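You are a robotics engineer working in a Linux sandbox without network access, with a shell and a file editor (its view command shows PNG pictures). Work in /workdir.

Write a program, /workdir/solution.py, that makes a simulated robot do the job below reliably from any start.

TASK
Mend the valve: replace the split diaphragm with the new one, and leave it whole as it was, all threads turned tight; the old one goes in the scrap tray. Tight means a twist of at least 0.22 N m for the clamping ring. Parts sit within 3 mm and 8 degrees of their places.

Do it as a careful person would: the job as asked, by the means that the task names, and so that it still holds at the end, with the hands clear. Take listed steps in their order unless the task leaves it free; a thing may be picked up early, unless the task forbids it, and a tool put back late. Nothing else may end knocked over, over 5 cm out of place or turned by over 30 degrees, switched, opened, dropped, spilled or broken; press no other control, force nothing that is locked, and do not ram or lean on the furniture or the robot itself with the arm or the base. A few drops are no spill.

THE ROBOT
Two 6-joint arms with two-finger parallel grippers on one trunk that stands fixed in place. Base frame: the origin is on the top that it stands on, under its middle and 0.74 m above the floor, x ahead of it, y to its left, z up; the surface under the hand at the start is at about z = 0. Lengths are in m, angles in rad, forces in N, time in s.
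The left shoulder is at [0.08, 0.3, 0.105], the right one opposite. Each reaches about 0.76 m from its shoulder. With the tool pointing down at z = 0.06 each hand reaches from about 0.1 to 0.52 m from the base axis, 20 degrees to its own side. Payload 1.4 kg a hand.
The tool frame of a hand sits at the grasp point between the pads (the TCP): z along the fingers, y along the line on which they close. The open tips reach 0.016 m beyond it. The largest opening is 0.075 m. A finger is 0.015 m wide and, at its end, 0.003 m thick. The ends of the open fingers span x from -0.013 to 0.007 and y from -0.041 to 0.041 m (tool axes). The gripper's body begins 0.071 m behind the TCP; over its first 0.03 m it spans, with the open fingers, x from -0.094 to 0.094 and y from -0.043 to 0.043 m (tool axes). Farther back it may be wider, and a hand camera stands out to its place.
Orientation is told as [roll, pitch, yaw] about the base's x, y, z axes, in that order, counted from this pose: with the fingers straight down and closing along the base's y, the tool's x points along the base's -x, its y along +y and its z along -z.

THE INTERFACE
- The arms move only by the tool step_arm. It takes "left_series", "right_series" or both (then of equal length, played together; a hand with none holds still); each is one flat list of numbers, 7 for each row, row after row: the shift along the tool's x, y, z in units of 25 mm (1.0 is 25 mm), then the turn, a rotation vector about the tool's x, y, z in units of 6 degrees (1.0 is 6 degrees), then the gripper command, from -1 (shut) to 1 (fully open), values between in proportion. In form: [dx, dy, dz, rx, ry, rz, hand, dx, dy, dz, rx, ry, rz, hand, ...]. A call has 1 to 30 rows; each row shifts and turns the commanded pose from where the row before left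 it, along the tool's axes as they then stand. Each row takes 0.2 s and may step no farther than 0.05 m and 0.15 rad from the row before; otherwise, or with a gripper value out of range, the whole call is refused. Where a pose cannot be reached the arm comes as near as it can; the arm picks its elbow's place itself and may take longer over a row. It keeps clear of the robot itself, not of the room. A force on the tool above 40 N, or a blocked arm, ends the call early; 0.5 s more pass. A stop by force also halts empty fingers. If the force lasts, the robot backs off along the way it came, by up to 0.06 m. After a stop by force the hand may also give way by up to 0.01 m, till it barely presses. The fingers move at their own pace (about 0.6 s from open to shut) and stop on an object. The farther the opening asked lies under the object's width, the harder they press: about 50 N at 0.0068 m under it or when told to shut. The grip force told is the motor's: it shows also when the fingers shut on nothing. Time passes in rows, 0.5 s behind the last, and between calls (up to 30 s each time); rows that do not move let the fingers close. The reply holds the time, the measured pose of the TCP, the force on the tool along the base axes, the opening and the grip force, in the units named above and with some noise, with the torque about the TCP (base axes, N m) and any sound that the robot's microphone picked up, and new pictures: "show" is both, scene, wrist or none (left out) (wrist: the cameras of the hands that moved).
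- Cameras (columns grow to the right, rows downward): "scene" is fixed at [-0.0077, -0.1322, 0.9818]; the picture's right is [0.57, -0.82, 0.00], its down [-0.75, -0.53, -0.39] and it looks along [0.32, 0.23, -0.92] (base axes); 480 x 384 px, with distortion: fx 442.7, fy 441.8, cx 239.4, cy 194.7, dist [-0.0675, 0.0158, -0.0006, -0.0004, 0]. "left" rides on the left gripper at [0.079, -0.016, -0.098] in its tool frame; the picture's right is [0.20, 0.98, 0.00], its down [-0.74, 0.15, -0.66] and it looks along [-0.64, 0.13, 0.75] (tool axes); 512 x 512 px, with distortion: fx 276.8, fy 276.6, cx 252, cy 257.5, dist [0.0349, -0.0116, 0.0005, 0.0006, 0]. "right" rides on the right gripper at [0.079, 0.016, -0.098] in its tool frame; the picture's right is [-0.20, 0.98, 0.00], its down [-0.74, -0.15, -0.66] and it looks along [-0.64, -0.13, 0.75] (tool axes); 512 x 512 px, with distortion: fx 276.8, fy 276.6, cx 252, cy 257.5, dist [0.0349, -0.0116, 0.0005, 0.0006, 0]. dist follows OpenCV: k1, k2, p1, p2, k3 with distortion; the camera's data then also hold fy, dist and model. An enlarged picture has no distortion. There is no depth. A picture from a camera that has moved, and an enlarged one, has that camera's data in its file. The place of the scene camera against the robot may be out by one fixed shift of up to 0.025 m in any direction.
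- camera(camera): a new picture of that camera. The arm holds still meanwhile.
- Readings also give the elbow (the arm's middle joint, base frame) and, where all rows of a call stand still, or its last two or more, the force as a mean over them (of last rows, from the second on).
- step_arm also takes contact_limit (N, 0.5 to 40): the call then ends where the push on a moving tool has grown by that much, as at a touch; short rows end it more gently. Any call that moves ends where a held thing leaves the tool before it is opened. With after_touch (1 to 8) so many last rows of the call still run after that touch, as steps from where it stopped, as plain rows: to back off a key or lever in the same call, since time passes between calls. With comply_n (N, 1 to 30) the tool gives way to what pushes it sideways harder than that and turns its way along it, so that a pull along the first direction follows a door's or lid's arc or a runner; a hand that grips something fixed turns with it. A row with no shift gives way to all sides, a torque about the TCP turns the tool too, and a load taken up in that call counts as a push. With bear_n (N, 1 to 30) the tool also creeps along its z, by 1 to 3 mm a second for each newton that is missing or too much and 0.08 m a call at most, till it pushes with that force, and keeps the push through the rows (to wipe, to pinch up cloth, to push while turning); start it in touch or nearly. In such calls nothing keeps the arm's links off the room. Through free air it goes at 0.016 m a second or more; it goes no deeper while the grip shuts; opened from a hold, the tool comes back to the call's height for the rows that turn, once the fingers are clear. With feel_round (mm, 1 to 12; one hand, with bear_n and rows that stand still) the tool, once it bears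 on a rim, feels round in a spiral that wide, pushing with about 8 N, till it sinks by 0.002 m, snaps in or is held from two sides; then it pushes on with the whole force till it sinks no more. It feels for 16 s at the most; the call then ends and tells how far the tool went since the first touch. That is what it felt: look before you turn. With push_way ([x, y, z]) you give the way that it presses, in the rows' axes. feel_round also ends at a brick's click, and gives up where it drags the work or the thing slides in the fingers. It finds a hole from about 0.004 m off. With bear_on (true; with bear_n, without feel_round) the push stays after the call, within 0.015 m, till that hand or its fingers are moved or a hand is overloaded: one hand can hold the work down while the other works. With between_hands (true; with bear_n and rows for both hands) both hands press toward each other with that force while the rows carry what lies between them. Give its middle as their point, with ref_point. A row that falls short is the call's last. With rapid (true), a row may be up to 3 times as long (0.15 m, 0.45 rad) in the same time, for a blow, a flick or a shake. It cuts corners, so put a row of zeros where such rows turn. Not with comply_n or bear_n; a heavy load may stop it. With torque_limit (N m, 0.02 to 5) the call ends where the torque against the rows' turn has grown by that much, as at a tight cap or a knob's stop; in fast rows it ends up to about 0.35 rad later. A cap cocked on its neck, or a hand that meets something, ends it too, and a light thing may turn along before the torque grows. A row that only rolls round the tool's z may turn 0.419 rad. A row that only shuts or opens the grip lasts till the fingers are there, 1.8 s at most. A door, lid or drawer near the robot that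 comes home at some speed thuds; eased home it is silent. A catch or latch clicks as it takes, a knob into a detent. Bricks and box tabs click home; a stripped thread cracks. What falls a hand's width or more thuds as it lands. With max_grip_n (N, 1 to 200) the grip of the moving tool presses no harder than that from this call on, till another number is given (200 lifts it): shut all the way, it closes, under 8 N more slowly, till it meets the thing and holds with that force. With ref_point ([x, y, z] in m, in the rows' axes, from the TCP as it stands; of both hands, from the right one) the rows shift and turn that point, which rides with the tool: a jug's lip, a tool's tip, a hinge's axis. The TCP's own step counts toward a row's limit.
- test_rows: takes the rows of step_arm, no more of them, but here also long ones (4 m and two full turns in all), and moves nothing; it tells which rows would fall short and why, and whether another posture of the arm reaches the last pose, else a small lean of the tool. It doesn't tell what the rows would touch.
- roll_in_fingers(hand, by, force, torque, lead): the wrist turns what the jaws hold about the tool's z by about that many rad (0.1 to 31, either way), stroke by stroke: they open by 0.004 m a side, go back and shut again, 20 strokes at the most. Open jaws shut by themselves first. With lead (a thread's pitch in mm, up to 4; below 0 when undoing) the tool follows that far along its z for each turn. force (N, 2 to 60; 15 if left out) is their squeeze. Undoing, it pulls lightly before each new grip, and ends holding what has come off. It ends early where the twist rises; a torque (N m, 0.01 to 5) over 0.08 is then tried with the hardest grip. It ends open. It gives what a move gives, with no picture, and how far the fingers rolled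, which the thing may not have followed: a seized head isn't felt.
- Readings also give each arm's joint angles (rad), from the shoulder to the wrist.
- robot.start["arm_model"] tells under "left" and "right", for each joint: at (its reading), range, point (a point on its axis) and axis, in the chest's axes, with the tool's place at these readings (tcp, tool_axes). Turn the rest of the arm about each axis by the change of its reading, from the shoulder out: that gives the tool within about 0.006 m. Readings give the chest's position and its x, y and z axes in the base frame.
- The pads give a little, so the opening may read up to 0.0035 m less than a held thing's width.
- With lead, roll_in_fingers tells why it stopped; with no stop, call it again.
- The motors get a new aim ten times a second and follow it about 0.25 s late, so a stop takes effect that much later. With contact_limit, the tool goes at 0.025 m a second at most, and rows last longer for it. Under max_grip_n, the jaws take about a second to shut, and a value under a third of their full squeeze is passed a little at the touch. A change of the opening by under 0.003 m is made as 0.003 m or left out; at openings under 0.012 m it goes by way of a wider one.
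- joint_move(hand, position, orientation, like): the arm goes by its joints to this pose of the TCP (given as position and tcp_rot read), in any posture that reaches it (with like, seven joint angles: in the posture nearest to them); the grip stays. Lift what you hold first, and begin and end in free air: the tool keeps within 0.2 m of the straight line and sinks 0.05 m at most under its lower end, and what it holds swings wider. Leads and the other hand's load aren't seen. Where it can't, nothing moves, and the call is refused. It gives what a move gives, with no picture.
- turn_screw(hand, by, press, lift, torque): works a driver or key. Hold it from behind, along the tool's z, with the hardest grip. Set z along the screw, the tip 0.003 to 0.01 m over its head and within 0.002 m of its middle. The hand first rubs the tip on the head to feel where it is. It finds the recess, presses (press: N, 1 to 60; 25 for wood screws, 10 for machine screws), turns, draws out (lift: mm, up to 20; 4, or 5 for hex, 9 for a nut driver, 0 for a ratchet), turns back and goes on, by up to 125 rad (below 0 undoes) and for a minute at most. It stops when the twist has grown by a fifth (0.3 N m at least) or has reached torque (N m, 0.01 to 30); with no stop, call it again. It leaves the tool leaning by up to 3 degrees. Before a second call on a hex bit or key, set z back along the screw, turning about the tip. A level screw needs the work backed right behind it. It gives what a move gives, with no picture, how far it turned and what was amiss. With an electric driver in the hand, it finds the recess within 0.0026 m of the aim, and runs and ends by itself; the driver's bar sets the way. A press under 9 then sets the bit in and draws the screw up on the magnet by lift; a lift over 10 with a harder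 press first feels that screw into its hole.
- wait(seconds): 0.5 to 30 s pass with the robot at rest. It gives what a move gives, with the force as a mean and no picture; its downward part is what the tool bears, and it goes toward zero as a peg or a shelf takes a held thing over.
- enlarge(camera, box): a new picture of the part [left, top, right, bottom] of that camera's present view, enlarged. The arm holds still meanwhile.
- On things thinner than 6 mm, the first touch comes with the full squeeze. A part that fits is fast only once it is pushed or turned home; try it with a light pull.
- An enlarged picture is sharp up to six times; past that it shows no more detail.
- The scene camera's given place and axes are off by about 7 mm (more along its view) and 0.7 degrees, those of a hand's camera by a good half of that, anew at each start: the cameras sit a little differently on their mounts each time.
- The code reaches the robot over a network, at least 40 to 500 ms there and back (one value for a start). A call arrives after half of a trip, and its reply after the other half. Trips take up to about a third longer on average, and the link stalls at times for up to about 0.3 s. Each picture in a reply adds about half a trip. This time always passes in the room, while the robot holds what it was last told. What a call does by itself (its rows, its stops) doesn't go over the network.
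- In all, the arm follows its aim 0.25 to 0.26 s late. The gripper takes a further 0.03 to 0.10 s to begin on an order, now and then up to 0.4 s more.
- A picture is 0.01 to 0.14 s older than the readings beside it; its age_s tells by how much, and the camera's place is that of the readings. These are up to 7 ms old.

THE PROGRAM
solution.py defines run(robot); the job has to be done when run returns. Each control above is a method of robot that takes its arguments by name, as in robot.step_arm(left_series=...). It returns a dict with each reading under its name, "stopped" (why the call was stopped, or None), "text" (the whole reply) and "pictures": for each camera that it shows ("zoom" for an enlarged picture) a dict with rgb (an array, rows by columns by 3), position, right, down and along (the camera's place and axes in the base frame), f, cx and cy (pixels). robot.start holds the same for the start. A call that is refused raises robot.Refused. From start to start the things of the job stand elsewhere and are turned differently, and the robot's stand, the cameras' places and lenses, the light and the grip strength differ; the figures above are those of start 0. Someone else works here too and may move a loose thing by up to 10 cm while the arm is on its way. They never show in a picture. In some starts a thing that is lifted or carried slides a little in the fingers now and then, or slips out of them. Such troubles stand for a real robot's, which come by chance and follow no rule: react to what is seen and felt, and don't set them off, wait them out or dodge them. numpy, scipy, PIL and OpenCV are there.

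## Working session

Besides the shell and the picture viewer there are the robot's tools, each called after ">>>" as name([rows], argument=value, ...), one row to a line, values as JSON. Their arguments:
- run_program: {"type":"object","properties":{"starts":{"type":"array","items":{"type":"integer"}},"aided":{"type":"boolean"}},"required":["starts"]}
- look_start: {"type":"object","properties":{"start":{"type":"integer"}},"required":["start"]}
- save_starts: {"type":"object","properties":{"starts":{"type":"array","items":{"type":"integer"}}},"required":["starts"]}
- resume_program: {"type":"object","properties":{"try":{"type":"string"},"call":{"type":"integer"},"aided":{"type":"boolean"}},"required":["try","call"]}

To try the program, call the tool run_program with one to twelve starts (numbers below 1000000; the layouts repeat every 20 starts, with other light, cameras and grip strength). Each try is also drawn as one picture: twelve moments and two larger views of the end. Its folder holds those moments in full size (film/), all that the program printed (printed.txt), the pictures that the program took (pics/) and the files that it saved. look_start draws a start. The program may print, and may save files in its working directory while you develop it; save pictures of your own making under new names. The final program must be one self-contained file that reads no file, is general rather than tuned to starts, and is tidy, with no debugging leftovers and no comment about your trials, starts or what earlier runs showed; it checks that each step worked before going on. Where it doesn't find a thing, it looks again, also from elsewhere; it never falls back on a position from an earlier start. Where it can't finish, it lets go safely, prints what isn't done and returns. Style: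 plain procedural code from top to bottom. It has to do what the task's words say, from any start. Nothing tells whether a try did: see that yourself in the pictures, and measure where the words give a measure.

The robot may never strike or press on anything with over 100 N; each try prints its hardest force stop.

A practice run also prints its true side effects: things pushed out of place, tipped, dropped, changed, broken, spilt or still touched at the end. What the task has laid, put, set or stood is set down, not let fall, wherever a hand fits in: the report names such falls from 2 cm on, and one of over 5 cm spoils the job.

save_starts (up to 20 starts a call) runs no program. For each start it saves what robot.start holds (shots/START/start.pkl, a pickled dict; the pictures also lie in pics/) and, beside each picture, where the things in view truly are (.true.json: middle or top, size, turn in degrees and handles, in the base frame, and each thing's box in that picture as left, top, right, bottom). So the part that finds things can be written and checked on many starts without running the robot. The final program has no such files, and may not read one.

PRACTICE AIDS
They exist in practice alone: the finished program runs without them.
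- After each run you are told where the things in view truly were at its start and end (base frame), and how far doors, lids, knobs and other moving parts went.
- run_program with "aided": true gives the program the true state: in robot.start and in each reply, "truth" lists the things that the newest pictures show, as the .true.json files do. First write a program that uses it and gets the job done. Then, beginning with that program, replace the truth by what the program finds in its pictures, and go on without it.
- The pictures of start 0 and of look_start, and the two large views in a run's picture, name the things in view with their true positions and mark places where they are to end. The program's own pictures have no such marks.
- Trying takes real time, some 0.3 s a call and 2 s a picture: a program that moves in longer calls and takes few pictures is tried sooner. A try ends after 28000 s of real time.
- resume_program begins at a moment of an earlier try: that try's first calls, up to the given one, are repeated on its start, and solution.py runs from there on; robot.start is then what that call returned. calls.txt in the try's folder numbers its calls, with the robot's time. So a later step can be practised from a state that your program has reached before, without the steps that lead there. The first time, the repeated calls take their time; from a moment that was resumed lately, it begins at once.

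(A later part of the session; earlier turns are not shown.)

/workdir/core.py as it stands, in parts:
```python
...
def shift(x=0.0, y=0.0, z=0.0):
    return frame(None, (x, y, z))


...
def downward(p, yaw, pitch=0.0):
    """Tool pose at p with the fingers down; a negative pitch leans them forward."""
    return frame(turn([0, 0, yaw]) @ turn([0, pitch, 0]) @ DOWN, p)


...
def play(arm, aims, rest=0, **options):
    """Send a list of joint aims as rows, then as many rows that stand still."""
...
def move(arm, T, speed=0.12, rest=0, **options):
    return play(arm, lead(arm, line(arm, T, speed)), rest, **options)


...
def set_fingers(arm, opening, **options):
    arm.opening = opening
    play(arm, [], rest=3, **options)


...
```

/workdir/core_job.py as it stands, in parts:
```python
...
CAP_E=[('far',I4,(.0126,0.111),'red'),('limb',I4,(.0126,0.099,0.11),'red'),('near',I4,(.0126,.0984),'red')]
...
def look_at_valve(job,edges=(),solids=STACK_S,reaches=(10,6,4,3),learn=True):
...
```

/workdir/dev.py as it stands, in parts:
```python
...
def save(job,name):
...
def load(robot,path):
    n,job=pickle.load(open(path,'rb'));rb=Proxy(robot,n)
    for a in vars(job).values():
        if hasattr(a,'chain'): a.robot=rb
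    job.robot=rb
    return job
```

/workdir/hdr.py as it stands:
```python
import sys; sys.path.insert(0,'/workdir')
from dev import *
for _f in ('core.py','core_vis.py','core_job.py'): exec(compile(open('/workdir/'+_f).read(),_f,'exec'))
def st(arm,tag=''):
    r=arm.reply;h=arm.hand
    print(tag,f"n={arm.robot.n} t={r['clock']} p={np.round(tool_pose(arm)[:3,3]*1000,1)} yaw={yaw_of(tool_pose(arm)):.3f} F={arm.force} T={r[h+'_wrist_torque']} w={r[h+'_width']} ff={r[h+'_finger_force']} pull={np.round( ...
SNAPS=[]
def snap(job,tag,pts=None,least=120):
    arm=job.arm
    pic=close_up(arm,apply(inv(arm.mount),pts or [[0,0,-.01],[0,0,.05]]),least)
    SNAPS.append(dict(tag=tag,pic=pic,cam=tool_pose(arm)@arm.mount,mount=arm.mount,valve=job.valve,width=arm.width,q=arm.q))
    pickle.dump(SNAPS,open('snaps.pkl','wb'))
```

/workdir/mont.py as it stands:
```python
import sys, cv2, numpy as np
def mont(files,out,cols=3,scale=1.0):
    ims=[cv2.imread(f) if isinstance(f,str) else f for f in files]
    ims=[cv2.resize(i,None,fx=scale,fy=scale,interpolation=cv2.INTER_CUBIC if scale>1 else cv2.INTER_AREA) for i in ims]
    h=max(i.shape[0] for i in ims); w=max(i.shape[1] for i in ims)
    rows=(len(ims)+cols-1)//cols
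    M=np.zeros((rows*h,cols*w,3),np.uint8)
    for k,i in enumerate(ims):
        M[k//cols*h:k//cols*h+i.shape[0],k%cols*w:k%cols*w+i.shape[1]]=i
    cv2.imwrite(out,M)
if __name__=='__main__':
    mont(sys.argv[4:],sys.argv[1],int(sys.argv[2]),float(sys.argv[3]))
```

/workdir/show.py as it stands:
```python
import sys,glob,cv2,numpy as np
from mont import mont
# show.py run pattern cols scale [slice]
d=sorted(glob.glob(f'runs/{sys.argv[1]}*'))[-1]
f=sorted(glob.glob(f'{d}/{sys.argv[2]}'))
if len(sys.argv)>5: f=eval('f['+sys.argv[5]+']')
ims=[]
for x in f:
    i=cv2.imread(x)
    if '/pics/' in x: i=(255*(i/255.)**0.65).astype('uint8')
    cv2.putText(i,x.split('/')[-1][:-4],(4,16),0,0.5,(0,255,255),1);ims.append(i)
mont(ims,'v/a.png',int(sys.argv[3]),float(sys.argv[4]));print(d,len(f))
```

View /workdir/v/a.png

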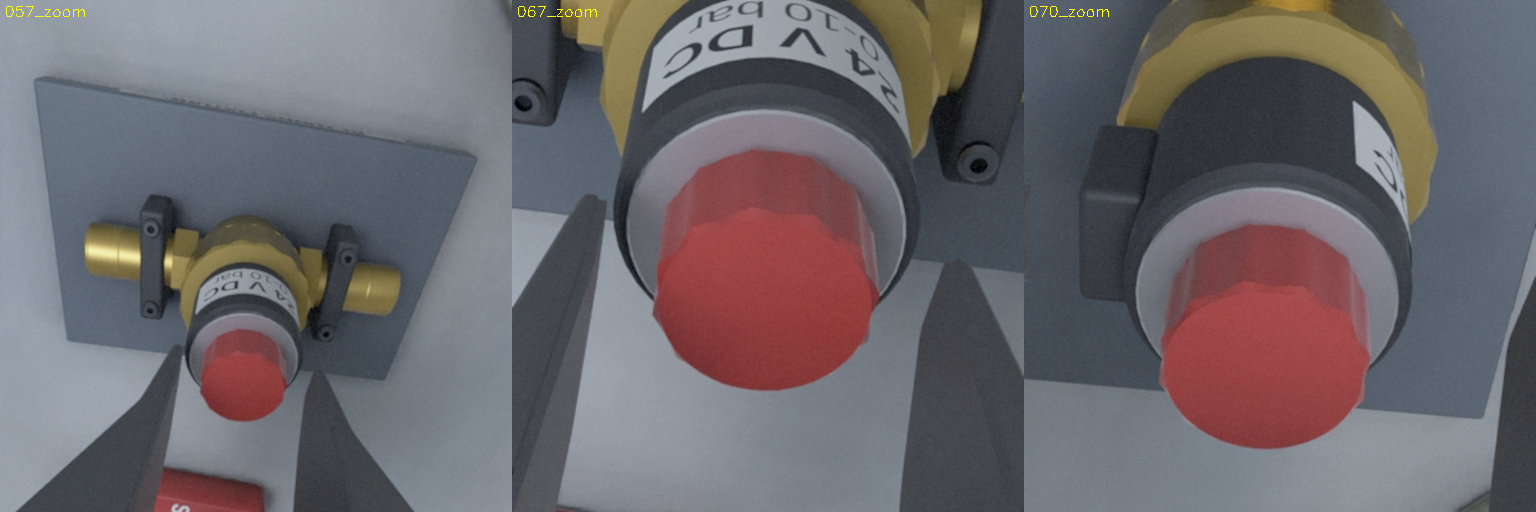

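View /workdir/runs/008_start0/film.png

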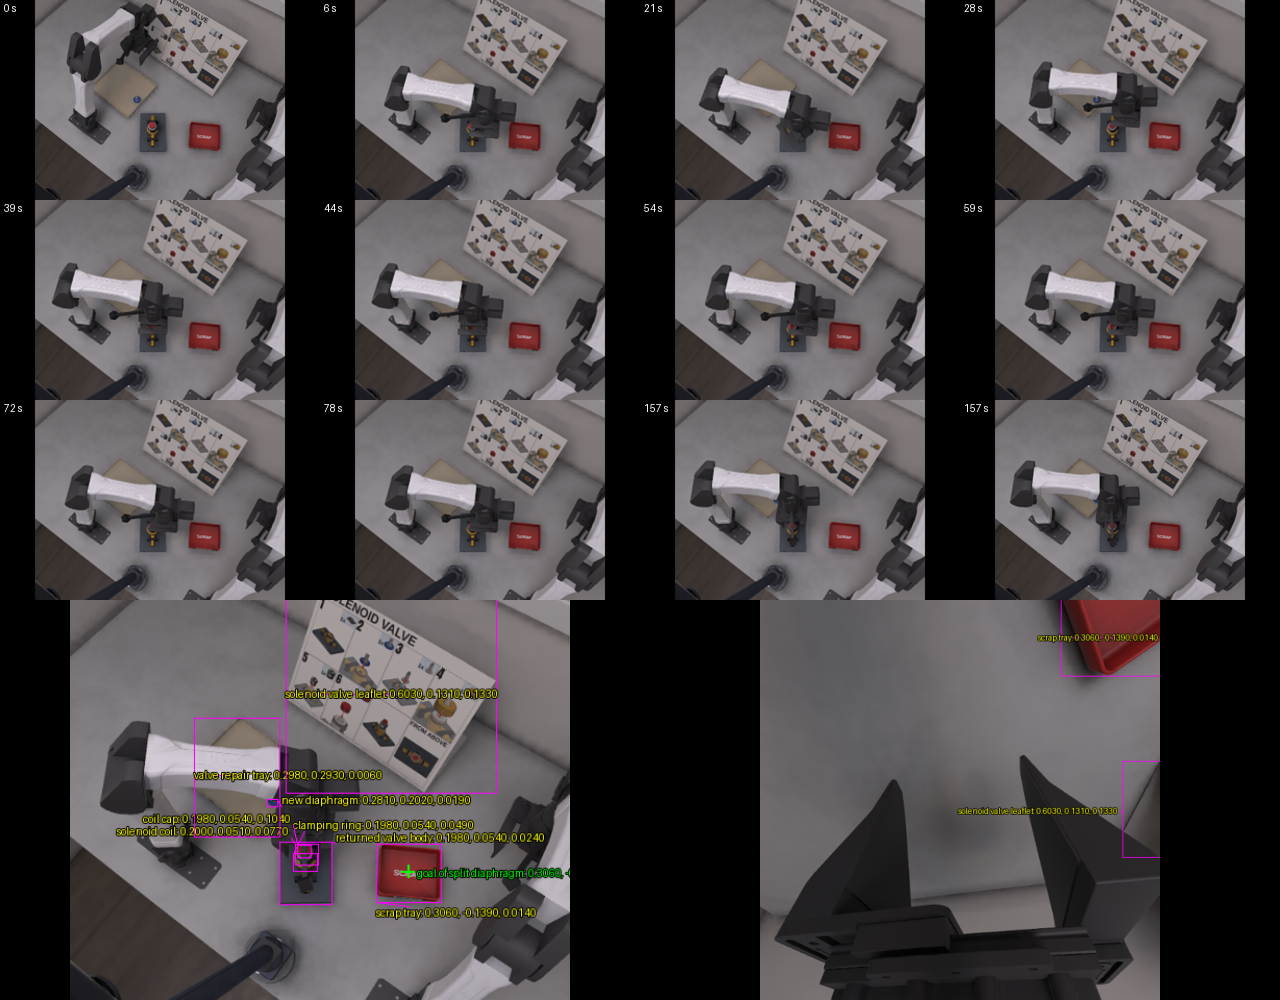

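```bash
cd /workdir; cat hdr.py > solution.py; cat >> solution.py <<'EOF'
def run(robot):
    job=load(robot,'/workdir/runs/008_start0/atcap.pkl');arm=job.arm
    V=job.valve[:3,3].copy()
    at=lambda z,y:downward(V+[0,0,z],y)@shift(-.001)
    set_fingers(arm,0,max_grip_n=25);play(arm,[],rest=5);st(arm,'grip');snap(job,'grip')
    for k,y in enumerate(np.arange(-.9,0.61,.15)):
        move(arm,at(.116,y),rest=2);st(arm,'turn')
        if k%3==1: snap(job,'t')
    set_fingers(arm,.036);st(arm,'open');snap(job,'open')
    look_at_valve(job,CAP_E,learn=False)
    save(job,'one')
EOF
```

```text
(no output)
```

>>> resume_program(try="runs/008_start0", call=52)

```text
start 0: the program ran to its end; ended at 110 s after 21 calls; force stops 0; side effects: none; picture: runs/009_start0/film.png
truly, at the start (base frame, m): returned valve body middle [0.198, 0.054, 0.024], turned -145.0 degrees; new diaphragm middle [0.281, 0.202, 0.019], turned 41.0 degrees; solenoid coil middle [0.2, 0.051, 0.077], turned -145.0 degrees; clamping ring middle [0.198, 0.054, 0.049], turned -145.0 degrees; coil cap middle [0.198, 0.054, 0.104], turned -145.0 degrees; scrap tray top [0.306, -0.139, 0.004], turned -61.0 degrees; valve repair tray middle [0.298, 0.293, 0.006], turned -94.0 degrees; scrap tray middle [0.306, -0.139, 0.014], turned -61.0 degrees; solenoid valve leaflet middle [0.603, 0.131, 0.133], turned -94.0 degrees
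truly, at the end (base frame, m): returned valve body middle [0.198, 0.054, 0.024], turned -145.0 degrees; new diaphragm middle [0.281, 0.202, 0.019], turned 41.0 degrees; solenoid coil middle [0.2, 0.051, 0.077], turned -145.0 degrees; clamping ring middle [0.198, 0.054, 0.049], turned -145.0 degrees; coil cap middle [0.198, 0.054, 0.104], turned -145.0 degrees; scrap tray top [0.306, -0.139, 0.004], turned -61.0 degrees; scrap tray middle [0.306, -0.139, 0.014], turned -61.0 degrees; valve repair tray middle [0.298, 0.293, 0.006], turned -94.0 degrees; solenoid valve leaflet middle [0.603, 0.131, 0.133], turned -94.0 degrees
grip n=54 t=88.3 p=[211.3  60.3 116.4] yaw=-0.999 F=[-0.82  1.06  0.06] T=[0.0, -0.05, 0.01] w=0.0251 ff=22.9 pull=[-1.  4. -4. -2.  3.  1.]
turn n=56 t=90.0 p=[212.   60.  116.3] yaw=-0.935 F=[ 1.29 -0.22  0.63] T=[-0.02, 0.04, -0.2] w=0.0251 ff=22.8 pull=[-10.  -1.   4.  -4.  -4.  38.]
turn n=57 t=91.6 p=[211.6  61.  116.2] yaw=-0.774 F=[ 1.1  -2.03  1.79] T=[0.0, -0.01, -0.13] w=0.0251 ff=21.7 pull=[ -4. -11.  11.   0.  -3.  33.]
turn n=59 t=94.0 p=[211.7  61.3 116.1] yaw=-0.631 F=[ 2.13 -2.01  1.63] T=[0.0, 0.0, -0.3] w=0.0247 ff=24.9 pull=[ -6. -11.  11.  13.  -1.  38.]
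turn n=60 t=95.6 p=[212.6  61.  116.1] yaw=-0.500 F=[ 2.06 -1.93  1.17] T=[-0.04, -0.02, -0.39] w=0.0247 ff=25.2 pull=[ -7. -17.  18.  11.  -6.  56.]
turn n=61 t=97.1 p=[211.7  61.  115.6] yaw=-0.341 F=[ 1.04 -1.71  1.61] T=[-0.02, -0.03, -0.26] w=0.0247 ff=25.4 pull=[ -8. -14.  13.   5.  -6.  46.]
turn n=63 t=99.0 p=[210.6  61.6 115.5] yaw=-0.188 F=[ 1.4  -1.85  0.85] T=[-0.01, 0.0, -0.27] w=0.0251 ff=26.0 pull=[ -9. -14.  12.  12.  -5.  43.]
turn n=64 t=100.6 p=[210.8  61.4 115.2] yaw=-0.026 F=[ 1.27 -1.97  1.1 ] T=[0.01, -0.03, -0.18] w=0.0251 ff=26.5 pull=[ -6. -16.  13.   4.  -0.  33.]
turn n=65 t=102.1 p=[211.6  61.4 115.4] yaw=0.118 F=[ 1.36 -1.49  0.58] T=[0.0, 0.04, -0.28] w=0.0247 ff=25.0 pull=[ -9. -14.  13.   7.  -4.  37.]
turn n=67 t=104.0 p=[210.1  61.4 115.1] yaw=0.247 F=[ 1.36 -1.8   0.2 ] T=[0.0, -0.02, -0.41] w=0.0247 ff=25.0 pull=[-11. -16.  13.  15.  -5.  55.]
turn n=68 t=105.5 p=[211.3  61.8 114.9] yaw=0.415 F=[ 2.43 -1.56  0.52] T=[-0.04, 0.0, -0.23] w=0.0247 ff=25.0 pull=[-10. -18.  16.  12. -13.  38.]
turn n=69 t=107.1 p=[210.7  61.5 114.7] yaw=0.558 F=[ 1.36 -1.97  0.49] T=[-0.01, -0.02, -0.3] w=0.0251 ff=26.4 pull=[-11. -17.  14.  15. -13.  44.]
open n=71 t=109.0 p=[211.3  63.  114.9] yaw=0.597 F=[ 0.58 -1.56  0.37] T=[0.03, 0.0, -0.01] w=0.0361 ff=0.0 pull=[ -5. -11.   8.  11. -12.  11.]
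  look 1.0 0.27 surprise [-0.1 -0.6  0.9 -4.6 -0.6 -5.1] tool in valve [ -1.3  -1.2 115.5]
CHECKPOINT one call 73
```

```bash
cd /workdir; python3 show.py 009 'pics/*zoom.png' 3 .8 -7:-1
```

```text
runs/009_start0 6
```

View /workdir/v/a.png

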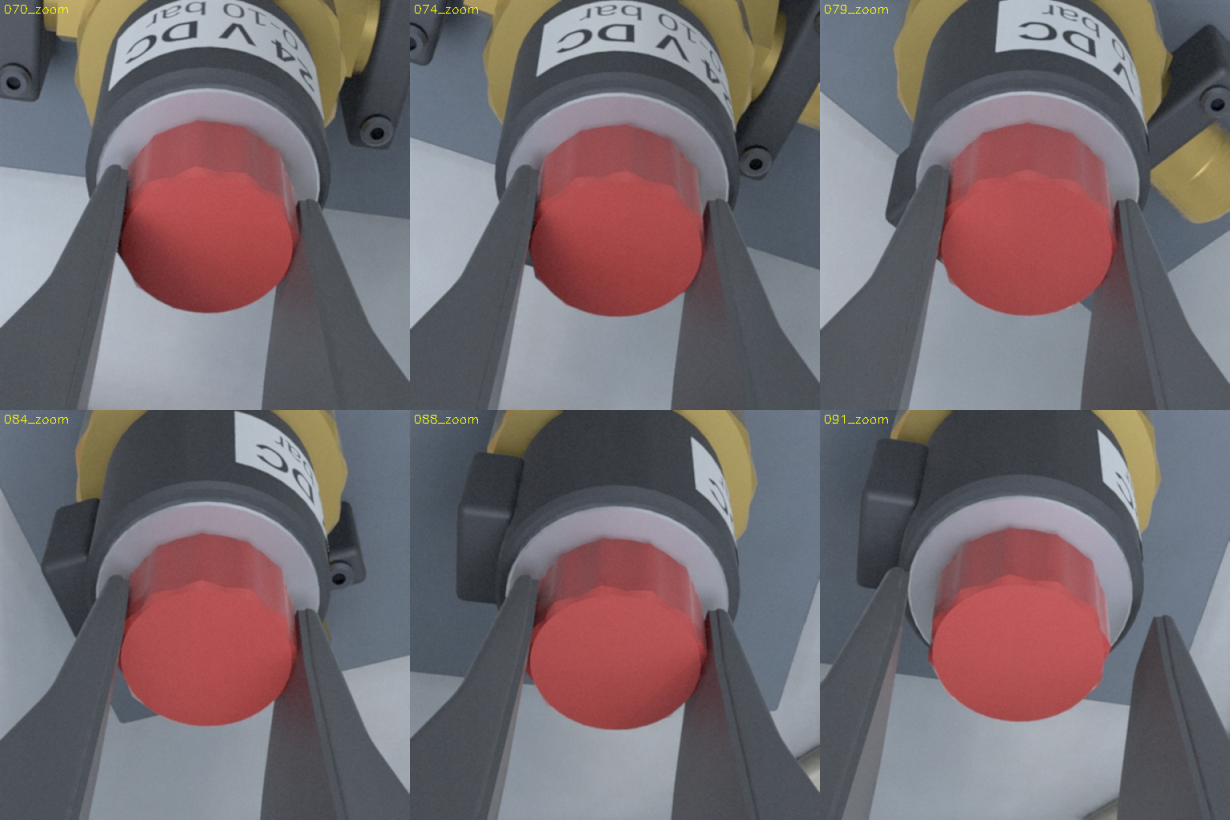

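```bash
cd /workdir && ls && cat core.py
```

```text
Ts.pkl
Ts2.pkl
__pycache__
bundle.py
core.py
core_job.py
core_vis.py
dev.py
hdr.py
lib0.py
mont.py
pics
runs
shots
show.py
solution.py
start0
t1.py
t2.py
t3.py
t4.py
v
vis.py
from types import SimpleNamespace

import cv2
import numpy as np
from numpy.linalg import inv, norm
from scipy.optimize import least_squares
from scipy.spatial.transform import Rotation

DOWN = np.diag([-1.0, 1.0, -1.0])
JOINTS = [0, 1, 3, 4, 5, 6]
FULL_OPEN = 0.075
SAME = np.eye(4)


class Trouble(Exception):
    """A step that did not work and cannot be put right."""


# ---------------------------------------------------------------- frames

def turn(vector):
    return cv2.Rodrigues(np.array(vector, float))[0]


def frame(R=None, p=(0, 0, 0)):
    T = np.eye(4)
    T[:3, 3] = p
    if R is not None:
        T[:3, :3] = R
    return T


def shift(x=0.0, y=0.0, z=0.0):
    return frame(None, (x, y, z))


def spin(angle):
    return frame(turn([0, 0, angle]))


def twist(x):
    return frame(turn(x[3:6]), x[:3])


def apply(T, points):
    return np.asarray(points, float) @ T[:3, :3].T + T[:3, 3]


def rotvec(R):
    return Rotation.from_matrix(R).as_rotvec()


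def nearest_rotation(M):
    U, _, Vt = np.linalg.svd(M)
    return U @ Vt


def difference(A, B):
    """Shift and turn, along the base axes, that take pose A to pose B."""
    return np.r_[B[:3, 3] - A[:3, 3], rotvec(B[:3, :3] @ A[:3, :3].T)]


def wrap(angle):
    return (angle + np.pi) % (2 * np.pi) - np.pi


def downward(p, yaw, pitch=0.0):
    """Tool pose at p with the fingers down; a negative pitch leans them forward."""
    return frame(turn([0, 0, yaw]) @ turn([0, pitch, 0]) @ DOWN, p)


def yaw_of(T):
    return np.arctan2(-T[0, 1], T[1, 1])


# ---------------------------------------------------------------- kinematics

def read_chain(start, hand):
    model = start["arm_model"][hand]
    chest = np.array(start["chest position"])
    axes = np.array(model["axis"])[JOINTS]
    return SimpleNamespace(
        at=np.array(model["at"])[JOINTS], range=np.array(model["range"])[JOINTS],
        points=np.array(model["point"])[JOINTS] + chest, axes=axes / norm(axes, axis=1)[:, None],
        tool=frame(nearest_rotation(np.array(model["tool_axes"]).T), np.array(model["tcp"]) + chest))


def forward(chain, q, jacobian=False):
    T, axes, points = np.eye(4), [], []
    for axis, point, angle in zip(chain.axes, chain.points, q - chain.at):
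        axes.append(T[:3, :3] @ axis)
        points.append(apply(T, point))
        R = turn(axis * angle)
        T = T @ frame(R, point - R @ point)
    T = T @ chain.tool
    if jacobian:
        return T, np.vstack([np.cross(axes, T[:3, 3] - points).T, np.transpose(axes)])
    return T


def inverse(chain, T, q):
    """Joint angles near q for the pose T, or None."""
    q = np.array(q, float)
    for _ in range(40):
        now, J = forward(chain, q, True)
        error = difference(now, T)
        if np.abs(error).max() < 1e-6:
            return q
        step = np.linalg.solve(J.T @ J + 1e-6 * np.eye(6), J.T @ error)
        q += step * min(1, 0.3 / np.abs(step).max())
    return None


# ---------------------------------------------------------------- moving

def new_arm(robot, hand):
    arm = SimpleNamespace(robot=robot, hand=hand, chain=read_chain(robot.start, hand), opening=FULL_OPEN,
                          bias=np.zeros(6), slack=np.array([0.007, 0.014, 0.015, 0.010, 0.010, 0.011]), synced=True)
    take_readings(arm, robot.start)
    arm.aim = arm.q.copy()
    picture = robot.start["pictures"][hand]
    arm.mount = inv(forward(arm.chain, arm.q)) @ camera_pose(picture)
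    arm.lens = {key: value for key, value in picture.items() if key != "rgb"}
    return arm


def take_readings(arm, reply):
    hand = arm.hand
    R = Rotation.from_euler("xyz", reply[hand + "_tcp_rot"]).as_matrix() @ DOWN
    rough = np.array(reply[hand + "_joint angles"])[JOINTS]
    q = inverse(arm.chain, frame(R, reply[hand + "_position"]), rough)
    arm.q = rough if q is None else q
    arm.width = reply[hand + "_width"]
    arm.force = np.array(reply.get(hand + "_mean force", reply[hand + "_wrist_force"]))
    arm.reply = reply
    return reply


def tool_pose(arm):
    return forward(arm.chain, arm.q + arm.bias)


def joints_for(arm, T, near=None):
    """Joint readings at which the tool truly stands at T."""
    q = inverse(arm.chain, T, (arm.q if near is None else near) + arm.bias)
    if q is None:
        raise Trouble("a pose is out of reach")
    return q - arm.bias


def play(arm, aims, rest=0, **options):
    """Send a list of joint aims as rows, then as many rows that stand still."""
    grip = 2 * arm.opening / FULL_OPEN - 1
    wanted, aims = aims, [arm.aim]
    for q in wanted:
        q = np.clip(q, arm.chain.range[:, 0] + 0.003, arm.chain.range[:, 1] - 0.003)
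        step = difference(forward(arm.chain, aims[-1]), forward(arm.chain, q))
        aims += list(np.linspace(aims[-1], q, 2 + int(max(norm(step[:3]) / 0.045, norm(step[3:]) / 0.14)))[1:])
    aims = aims[1:] + [aims[-1]] * rest
    for first in range(0, len(aims), 30):
        rows, before = [], forward(arm.chain, arm.aim)
        for q in aims[first:first + 30]:
            after = forward(arm.chain, q)
            step = inv(before) @ after
            rows += [*(step[:3, 3] / 0.025), *(rotvec(step[:3, :3]) / np.radians(6)), grip]
            before, arm.aim = after, q
        reply = take_readings(arm, arm.robot.step_arm(**{arm.hand + "_series": [float(x) for x in rows]}, **options))
        if reply["stopped"]:
            arm.aim, arm.synced = arm.q.copy(), False
            return False
    return True


def line(arm, T, speed, spin_rate=0.55):
    """Joint readings, row by row, along the straight way from the tool's pose to T."""
    start = tool_pose(arm)
    way = difference(start, T)
    count = int(max(1, np.ceil(norm(way[:3]) / speed / 0.2), np.ceil(norm(way[3:]) / spin_rate / 0.2)))
    path = [arm.q]
    for part in np.arange(1, count + 1) / count:
        path.append(joints_for(arm, frame(turn(way[3:] * part) @ start[:3, :3], start[:3, 3] + way[:3] * part), path[-1]))


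def lead(arm, path):
    """Aims that run ahead of the path by the play that each joint's friction takes up."""
    steps = np.diff(path, axis=0)
    moving = np.clip(np.abs(path - path[0]).max(0) / 0.002, 0, 1)
    return list(path[1:] + np.sign(steps) * arm.slack * moving)


def move(arm, T, speed=0.12, rest=0, **options):
    return play(arm, lead(arm, line(arm, T, speed)), rest, **options)


def settle(arm, T, within=0.0004, tries=6):
    """Bring the tool to T against the joints' friction, and leave the motors slack there."""
    goal = joints_for(arm, T)
    for _ in range(tries):
        off = difference(tool_pose(arm), T)
        if norm(off[:2]) < within and abs(off[2]) < 2 * within and norm(off[3:]) < 0.008:
            break
        error, pull, before = goal - arm.q, arm.aim - arm.q, arm.q
        way = np.sign(error) * (np.abs(error) > 0.0007)
        pull = way * np.maximum(way * pull, 0.9 * arm.slack)
        play(arm, [np.where(way != 0, goal + pull, arm.q + 0.5 * (arm.aim - arm.q))], rest=4)
        moved = way * (arm.q - before) > 0.002
        arm.slack = np.where(moved, np.clip(0.6 * arm.slack + 0.4 * way * (arm.aim - arm.q), 0.003, 0.04), arm.slack)
    play(arm, [arm.q + 0.3 * (arm.aim - arm.q)])


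def resync(arm):
    """Give the arm an absolute aim, where a stop has left its aim unknown."""
    T = forward(arm.chain, arm.q)
    orientation = Rotation.from_matrix(T[:3, :3] @ DOWN).as_euler("xyz")
    arm.aim, arm.synced = arm.q.copy(), True
    take_readings(arm, arm.robot.joint_move(hand=arm.hand, position=T[:3, 3].tolist(), orientation=orientation.tolist(),
                                            like=arm.reply[arm.hand + "_joint angles"]))


def set_fingers(arm, opening, **options):
    arm.opening = opening
    play(arm, [], rest=3, **options)


# ---------------------------------------------------------------- pictures

def camera_pose(picture):
    return frame(nearest_rotation(np.array([picture["right"], picture["down"], picture["along"]]).T), picture["position"])


def pixels(picture, X):
    x, y = X[..., 0] / X[..., 2], X[..., 1] / X[..., 2]
    if "dist" in picture:
        k1, k2, p1, p2, k3 = picture["dist"]
        r2 = np.minimum(x * x + y * y, 2.5)
        k = 1 + k1 * r2 + k2 * r2 ** 2 + k3 * r2 ** 3
        x, y = x * k + 2 * p1 * x * y + p2 * (r2 + 2 * x * x), y * k + p1 * (r2 + 2 * y * y) + 2 * p2 * x * y
    return np.stack([picture["f"] * x + picture["cx"], picture.get("fy", picture["f"]) * y + picture["cy"]], -1)


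def close_up(arm, points, least=90):
    """An enlarged picture of the hand's camera round points given in its own frame."""
    uv = np.clip(pixels(arm.lens, np.asarray(points)), 0, 511)
    half = min(256, max(least / 2, np.ptp(uv, axis=0).max() / 2 + 8))
    u, v = np.clip((uv.min(0) + uv.max(0)) / 2, half, 512 - half)
    box = [int(u - half), int(v - half), int(u + half), int(v + half)]
    return arm.robot.enlarge(camera=arm.hand, box=box)["pictures"]["zoom"]
```

```bash
cd /workdir && cat core_vis.py core_job.py hdr.py dev.py show.py; cat solution.py
```

```text
def balanced(pic):
    if 'img' not in pic:
        im=pic['rgb'].astype(np.float32)
        px=im[::4,::4].reshape(-1,3); l=px.mean(1)
        px=px[(l>np.percentile(l,50))]
        ch=px/px.sum(1,keepdims=True)
        g=np.median(px[np.abs(ch-np.median(ch,0)).sum(1)<0.05],0)
        pic['img']=im/g
    return pic['img']
CH=dict(dark=[-1/3,-1/3,-1/3],light=[1/3,1/3,1/3],brass=[.6,.4,-1],red=[1,-.5,-.5],blue=[-.8,-.2,1],any=[0,0,0])
def sample(img,uv):
    s=uv.shape[:-1]; uv=uv.reshape(s[0],-1,2).astype(np.float32)
    return cv2.remap(img,uv[...,0],uv[...,1],cv2.INTER_LINEAR,borderMode=cv2.BORDER_REPLICATE).reshape(*s,-1)
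def hidden(P,eye,solids):
    out=np.zeros(len(P),bool)
    for kind,F,dims in solids:
        A=apply(inv(F),P); d=apply(inv(F),eye)-A
        d=np.where(np.abs(d)<1e-9,1e-9,d)
        if kind=='cyl':
            r,z0,z1=dims; r-=3e-4;z0+=3e-4;z1-=3e-4
            a=(d[:,:2]**2).sum(1);b=(A[:,:2]*d[:,:2]).sum(1);c=(A[:,:2]**2).sum(1)-r*r
            s=np.sqrt(np.maximum(b*b-a*c,0))
            t=np.sort([(z0-A[:,2])/d[:,2],(z1-A[:,2])/d[:,2]],0)
            lo=np.maximum((-b-s)/a,t[0]);hi=np.minimum((-b+s)/a,t[1])
        else:
            t=np.sort([(np.array(dims[0])+3e-4-A)/d,(np.array(dims[1])-3e-4-A)/d],0)
            lo=t[0].max(1);hi=t[1].min(1)
        out|=np.minimum(hi,1)>np.maximum(lo,0)
    return out
I4=np.eye(4)
def contours(edges,eye,gap=0.002):
    """points, tangents, inward points, channel, index"""
    out=[]
    for k,(kind,F,dims,ch) in enumerate(edges):
        e=apply(inv(F),eye)
        if kind=='side':
            hx,hy,z0,z1=dims
            y=np.linspace(-1,1,int(hy/gap))*(hy-0.004)
            P=np.c_[y*0+hx,y,y*0+(z1 if e[0]<hx else z0)]
            T=P*0+[0,1,0];N=P*0+[-1,0,0]
        elif kind=='line':
            a,b,n=np.array(dims,float)
            P=np.linspace(a,b,max(2,int(np.linalg.norm(b-a)/gap*1.5)));T=P*0+(b-a)/np.linalg.norm(b-a);N=P*0+n
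        elif kind=='limb':
            r,z0,z1=dims
            a0=np.arctan2(e[1],e[0]);da=np.arccos(min(1,r/np.hypot(*e[:2])))
            z=np.linspace(z0,z1,max(2,int((z1-z0)/gap*1.5)))
            a=np.r_[z*0+a0+da,z*0+a0-da]
            N=-np.c_[np.cos(a),np.sin(a),a*0];P=-r*N+np.r_[z,z][:,None]*[0,0,1];T=P*0+[0,0,1]
        else:
            r,z=dims
            a=np.linspace(0,2*np.pi,max(10,int(2*np.pi*r/gap*1.5)),endpoint=False)
            N=-np.c_[np.cos(a),np.sin(a),a*0];P=-r*N+[0,0,z];T=np.c_[-np.sin(a),np.cos(a),a*0]
            facing=((P-e)*N).sum(1)>0
            keep={'rim':a>-1,'far':~facing,'near':facing}[kind]
            P,T,N=P[keep],T[keep],N[keep]
        out.append((apply(F,P),T@F[:3,:3].T,N@F[:3,:3].T,np.tile(CH[ch],(len(P),1)),np.full(len(P),k)))
    return [np.concatenate(x) for x in zip(*out)]
def find_edges(pic,X,Xt,Xn,ch,reach,mask=None):
    u=pixels(pic,X);t=pixels(pic,X+1e-4*Xt)-u;t/=np.linalg.norm(t,axis=1,keepdims=True)+1e-12
    n=np.c_[-t[:,1],t[:,0]];n*=np.sign(((pixels(pic,X+1e-4*Xn)-u)*n).sum(1))[:,None]
    s=np.arange(-reach-3,reach+3.01,0.5)
    uv=u[:,None,None]+s[None,:,None,None]*n[:,None,None]+np.array([-2,-1,0,1,2.])[None,None,:,None]*t[:,None,None]
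    prof=sample(balanced(pic),uv).mean(2)
    k=np.arange(-6,7)*.5;w=k*np.exp(-k*k/2/1.0**2);w/=np.abs(w).sum()/2
    g=np.lib.stride_tricks.sliding_window_view(prof,13,axis=1)@w
    resp=np.where(np.abs(ch).sum(1)[:,None]>0,(g*ch[:,None]).sum(2),np.linalg.norm(g,axis=2)/1.7)
    H,W=pic['rgb'].shape[:2]
    ok=(u>4).all(1)&(u<[W-5,H-5]).all(1)&(X[:,2]>0.02)
    return u,n,s[6:-6],resp,ok
def pick(s,resp,sigma,least=0.02):
    peak=np.zeros_like(resp,bool);peak[:,1:-1]=(resp[:,1:-1]>resp[:,:-2])&(resp[:,1:-1]>=resp[:,2:])&(resp[:,1:-1]>least)
    sc=np.where(peak,np.sqrt(np.maximum(resp,0))*np.exp(-s**2/2/sigma**2),0)
    i=np.clip(sc.argmax(1),1,len(s)-2);j=np.arange(len(i))
    a,b,c=resp[j,i-1],resp[j,i],resp[j,i+1]
    return s[i]+0.25*(a-c)/np.minimum(a-2*b+c,-1e-9)*peak[j,i],np.where(peak[j,i],b,0)
def matches(pic,T,edges,solids,reach,blocked=None):
    eye=inv(T)[:3,3]
    P,Tn,N,ch,idx=contours(edges,eye)
    v=~hidden(P,eye,solids)
    if blocked is not None: v&=~blocked(apply(T,P))
    P,Tn,N,ch,idx=P[v],Tn[v],N[v],ch[v],idx[v]
    u,n,s,resp,ok=find_edges(pic,apply(T,P),Tn@T[:3,:3].T,N@T[:3,:3].T,ch,reach)
    d,st=pick(s,resp,reach*0.6)
    return P[ok],u[ok],n[ok],d[ok],st[ok],idx[ok]
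def fit(pics,T,edges,solids,sig,reaches=(12,8,5,3,3),blocked=None,pivot=(0,0,0)):
    T0=T.copy();x=np.zeros(6);pivot=np.array(pivot,float)
    def at(x): return T0@frame(None,pivot+x[:3])@frame(turn(x[3:]))@frame(None,-pivot)
    W0=np.diag(1/np.array(sig,float)**2)
    for reach in reaches:
        T=at(x);Js=[];ds=[];ws=[]
        for pic in pics:
            P,u,n,d,st,idx=matches(pic,T,edges,solids,reach,blocked)
            Js.append(np.stack([((pixels(pic,apply(at(x+e*1e-5),P))-u)*n).sum(1)/1e-5 for e in np.eye(6)],1));ds.append(d);ws.append(np.minimum(st/0.08,1))
        J,d,w0=np.vstack(Js),np.concatenate(ds),np.concatenate(ws)
        dx=np.zeros(6)
        for c in np.geomspace(reach,max(0.7,reach/6),6):
            w=w0/(1+((d-J@dx)/c)**2)**2
            H=J.T@(J*w[:,None])+W0
            dx=np.linalg.solve(H,J.T@(w*d)-W0@x)
        x=x+dx
    res=d-J@dx;good=(np.abs(res)<1.5)&(w0>0)
    return at(x),good.mean() if len(d) else 0,np.sqrt(np.mean(res[good]**2)),np.sqrt(np.diag(inv(H)))

def finger_edges(width):
    edges=[]
    for s in (1,-1):
        A=np.array([.006,s*(width/2+.00298),.013]);B=np.array([.00624,s*(width/2+.00774),-.01409]);C=np.array([.00639,s*(width/2+.02322),-.051])
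        edges+=[('line',I4,(A+(B-A)*.06,A+(B-A)*.92,[0,-s,0]),'dark'),('line',I4,(B+(C-B)*.06,B+(C-B)*.85,[0,-s,0]),'dark')]
        edges+=[('line',I4,([.006,s*(width/2+.0007),.013],[.006,s*(width/2+.0013),.013],[0,0,-1]),'dark')]
    return edges

def finger_cover(arm,margin=0.001):
    """test: which camera-frame points lie behind the gripper"""
    w=arm.width/2;mount=arm.mount
    def cover(X):
        A=apply(mount,X);eye=mount[:3,3];d=eye-A
        out=np.zeros(len(A),bool)
        for s in (1,-1):
            # half spaces n.x<=c
            for planes in ([([1,0,0],.0065),([0,0,1],.0135),([0,-s,0],-w),([0,s,.176],w+.0053),([-1,0,.75],.014),([0,0,-1],.016)],
                           [([1,0,0],.0065),([0,0,1],-.013),([0,-s,0],-w),([0,s,.42],w+.002),([-1,0,.75],.014),([0,0,-1],.1)]):
                n=np.array([p[0] for p in planes],float);c=np.array([p[1] for p in planes])+margin*norm(n,axis=1)
                den=d@n.T;den=np.where(np.abs(den)<1e-9,1e-9,den);t=(c-A@n.T)/den
                out|=np.where(den>0,t,1).min(1).clip(None,1)>np.where(den<0,t,0).max(1).clip(0)
        return out
    return cover

def calibrate_mount(arm,picture=None):
    edges=finger_edges(arm.width);nominal=inv(arm.mount)
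    if picture is None: picture=arm.robot.start['pictures'][arm.hand]
    T=max((fit([picture],nominal@shift(*d),edges,[],[.004]*3+[.004]*3,(12,8,5,3,2)) for d in [[0,0,0],[.004,0,.003],[-.004,0,-.003]]),key=lambda a:a[1])[0]
    z=close_up(arm,apply(T,np.concatenate([e[2][:2] for e in edges])))
    T,g,rms,sd=fit([z],frame(nominal[:3,:3],T[:3,3]),edges,[],[.004]*3+[.004]*3,(6,4,3,2))
    print('mount',g,rms,inv(T)[:3,3]-arm.mount[:3,3])
    arm.mount=inv(T)

PX=[frame(turn([0,s*np.pi/2,0]),[0,0,.0258]) for s in(1,-1)]
BODY_E=[('side',spin(k*np.pi/2),((.085,.055) if k%2==0 else (.055,.085))+(.0054,.0145),'dark') for k in range(4)]
BODY_E+=[('limb',F,(.01032,0.052,0.063),'brass') for F in PX]
BODY_E+=[('rim',shift(sx*.03854,sy*.01703),(.00126,.0409),'dark') for sx in(1,-1) for sy in (1,-1)]
BODY_S=[('cyl',F,(.0103,0,0.068)) for F in PX]+[('box',spin(a),([.034,-.022,0],[.043,.022,.039])) for a in(0,np.pi)]+[('cyl',I4,(.022,.01,.048))]
STACK_S=[('cyl',I4,(.013,.097,.111)),('cyl',I4,(.0195,.059,.096)),('cyl',I4,(.025,.039,.059)),('box',I4,([-.01,0,.06],[.01,.027,.09]))]
CAP_E=[('far',I4,(.0126,0.111),'red'),('limb',I4,(.0126,0.099,0.11),'red'),('near',I4,(.0126,.0984),'red')]

def recalibrate(job):
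    arm=job.arm
    def misfit(x):
        valve=shift(*x[6:9])@spin(x[9]);out=[]
        for q,seen in job.looks:
            out.append(difference(forward(arm.chain,q+x[:6]),valve@seen)/([.0004]*3+[.003]*3))
        return np.r_[np.concatenate(out),x[:6]/[.015,.015,.015,.05,.05,.05],x[8]/.001]
    r=least_squares(misfit,np.r_[arm.bias,job.valve[:3,3],np.arctan2(job.valve[1,0],job.valve[0,0])],x_scale=.01,loss='soft_l1',f_scale=2)
    x=r.x
    job.valve=shift(*x[6:9])@spin(x[9]);job.bias=x[:6]
    print('  calib',np.round(x*1000,1),'rms',round(np.sqrt(np.mean(r.fun**2)),2))

def look_at_valve(job,edges=(),solids=STACK_S,reaches=(10,6,4,3),learn=True):
    arm=job.arm
    T0=inv(tool_pose(arm)@arm.mount)@job.valve
    pic=close_up(arm,apply(T0,[[x,y,.014] for x in(-.09,.09) for y in(-.06,.06)]+[[0,0,.13]]))
    T,g,rms,sd=fit([pic],T0,BODY_E+list(edges),BODY_S+list(solids),[.02]*3+[.1]*3,reaches,finger_cover(arm,.002))
    seen=inv(T)@inv(arm.mount)
    print('  look',round(g,2),round(rms,2),'surprise',np.round(difference(tool_pose(arm),job.valve@seen)*1000,1),'tool in valve',np.round(seen[:3,3]*1000,1))
    job.last=(pic,T)
    if learn:
        job.looks.append((arm.q.copy(),seen));recalibrate(job)
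    arm.bias=inverse(arm.chain,job.valve@seen,arm.q+arm.bias)-arm.q
import sys; sys.path.insert(0,'/workdir')
from dev import *
for _f in ('core.py','core_vis.py','core_job.py'): exec(compile(open('/workdir/'+_f).read(),_f,'exec'))
def st(arm,tag=''):
    r=arm.reply;h=arm.hand
    print(tag,f"n={arm.robot.n} t={r['clock']} p={np.round(tool_pose(arm)[:3,3]*1000,1)} yaw={yaw_of(tool_pose(arm)):.3f} F={arm.force} T={r[h+'_wrist_torque']} w={r[h+'_width']} ff={r[h+'_finger_force']} pull={np.round((arm.aim-arm.q)*1000)}")
SNAPS=[]
def snap(job,tag,pts=None,least=120):
    arm=job.arm
    pic=close_up(arm,apply(inv(arm.mount),pts or [[0,0,-.01],[0,0,.05]]),least)
    SNAPS.append(dict(tag=tag,pic=pic,cam=tool_pose(arm)@arm.mount,mount=arm.mount,valve=job.valve,width=arm.width,q=arm.q))
    pickle.dump(SNAPS,open('snaps.pkl','wb'))
import sys,pickle,os,time
import numpy as np
np.set_printoptions(precision=4,suppress=True,linewidth=200,legacy='1.25')
class Proxy:
    def __init__(s,robot,n=0):
        s._r=robot;s.n=n;s.start=robot.start;s.Refused=robot.Refused;s.log=[];s.verbose=False
    def __getattr__(s,name):
        f=getattr(s._r,name)
        def g(**kw):
            s.n+=1
            r=f(**kw)
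            odd={k:v for k,v in r.items() if not k.startswith(('left_','right_','chest','left joints','right joints')) and k not in('text','clock','pictures','truth','taken') and v is not None and 'times;' not in k}
            if odd: print(f'    [{s.n} {name}]',str(odd)[:500])
            s.last=r
            return r
        return g
def save(job,name):
    arms=[a for a in vars(job).values() if hasattr(a,'chain')]
    rb=arms[0].robot
    for a in arms: a.robot=None
    keep=getattr(job,'robot',None);job.robot=None
    pickle.dump((rb.n,job),open(name+'.pkl','wb'))
    job.robot=keep
    for a in arms: a.robot=rb
    print('CHECKPOINT',name,'call',rb.n)
def load(robot,path):
    n,job=pickle.load(open(path,'rb'));rb=Proxy(robot,n)
    for a in vars(job).values():
        if hasattr(a,'chain'): a.robot=rb
    job.robot=rb
    return job
import sys,glob,cv2,numpy as np
from mont import mont
# show.py run pattern cols scale [slice]
d=sorted(glob.glob(f'runs/{sys.argv[1]}*'))[-1]
f=sorted(glob.glob(f'{d}/{sys.argv[2]}'))
if len(sys.argv)>5: f=eval('f['+sys.argv[5]+']')
ims=[]
for x in f:
    i=cv2.imread(x)
    if '/pics/' in x: i=(255*(i/255.)**0.65).astype('uint8')
    cv2.putText(i,x.split('/')[-1][:-4],(4,16),0,0.5,(0,255,255),1);ims.append(i)
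mont(ims,'v/a.png',int(sys.argv[3]),float(sys.argv[4]));print(d,len(f))
import sys; sys.path.insert(0,'/workdir')
from dev import *
for _f in ('core.py','core_vis.py','core_job.py'): exec(compile(open('/workdir/'+_f).read(),_f,'exec'))
def st(arm,tag=''):
    r=arm.reply;h=arm.hand
    print(tag,f"n={arm.robot.n} t={r['clock']} p={np.round(tool_pose(arm)[:3,3]*1000,1)} yaw={yaw_of(tool_pose(arm)):.3f} F={arm.force} T={r[h+'_wrist_torque']} w={r[h+'_width']} ff={r[h+'_finger_force']} pull={np.round((arm.aim-arm.q)*1000)}")
SNAPS=[]
def snap(job,tag,pts=None,least=120):
    arm=job.arm
    pic=close_up(arm,apply(inv(arm.mount),pts or [[0,0,-.01],[0,0,.05]]),least)
    SNAPS.append(dict(tag=tag,pic=pic,cam=tool_pose(arm)@arm.mount,mount=arm.mount,valve=job.valve,width=arm.width,q=arm.q))
    pickle.dump(SNAPS,open('snaps.pkl','wb'))
def run(robot):
    job=load(robot,'/workdir/runs/008_start0/atcap.pkl');arm=job.arm
    V=job.valve[:3,3].copy()
    at=lambda z,y:downward(V+[0,0,z],y)@shift(-.001)
    set_fingers(arm,0,max_grip_n=25);play(arm,[],rest=5);st(arm,'grip');snap(job,'grip')
    for k,y in enumerate(np.arange(-.9,0.61,.15)):
        move(arm,at(.116,y),rest=2);st(arm,'turn')
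        if k%3==1: snap(job,'t')
    set_fingers(arm,.036);st(arm,'open');snap(job,'open')
    look_at_valve(job,CAP_E,learn=False)
    save(job,'one')
```

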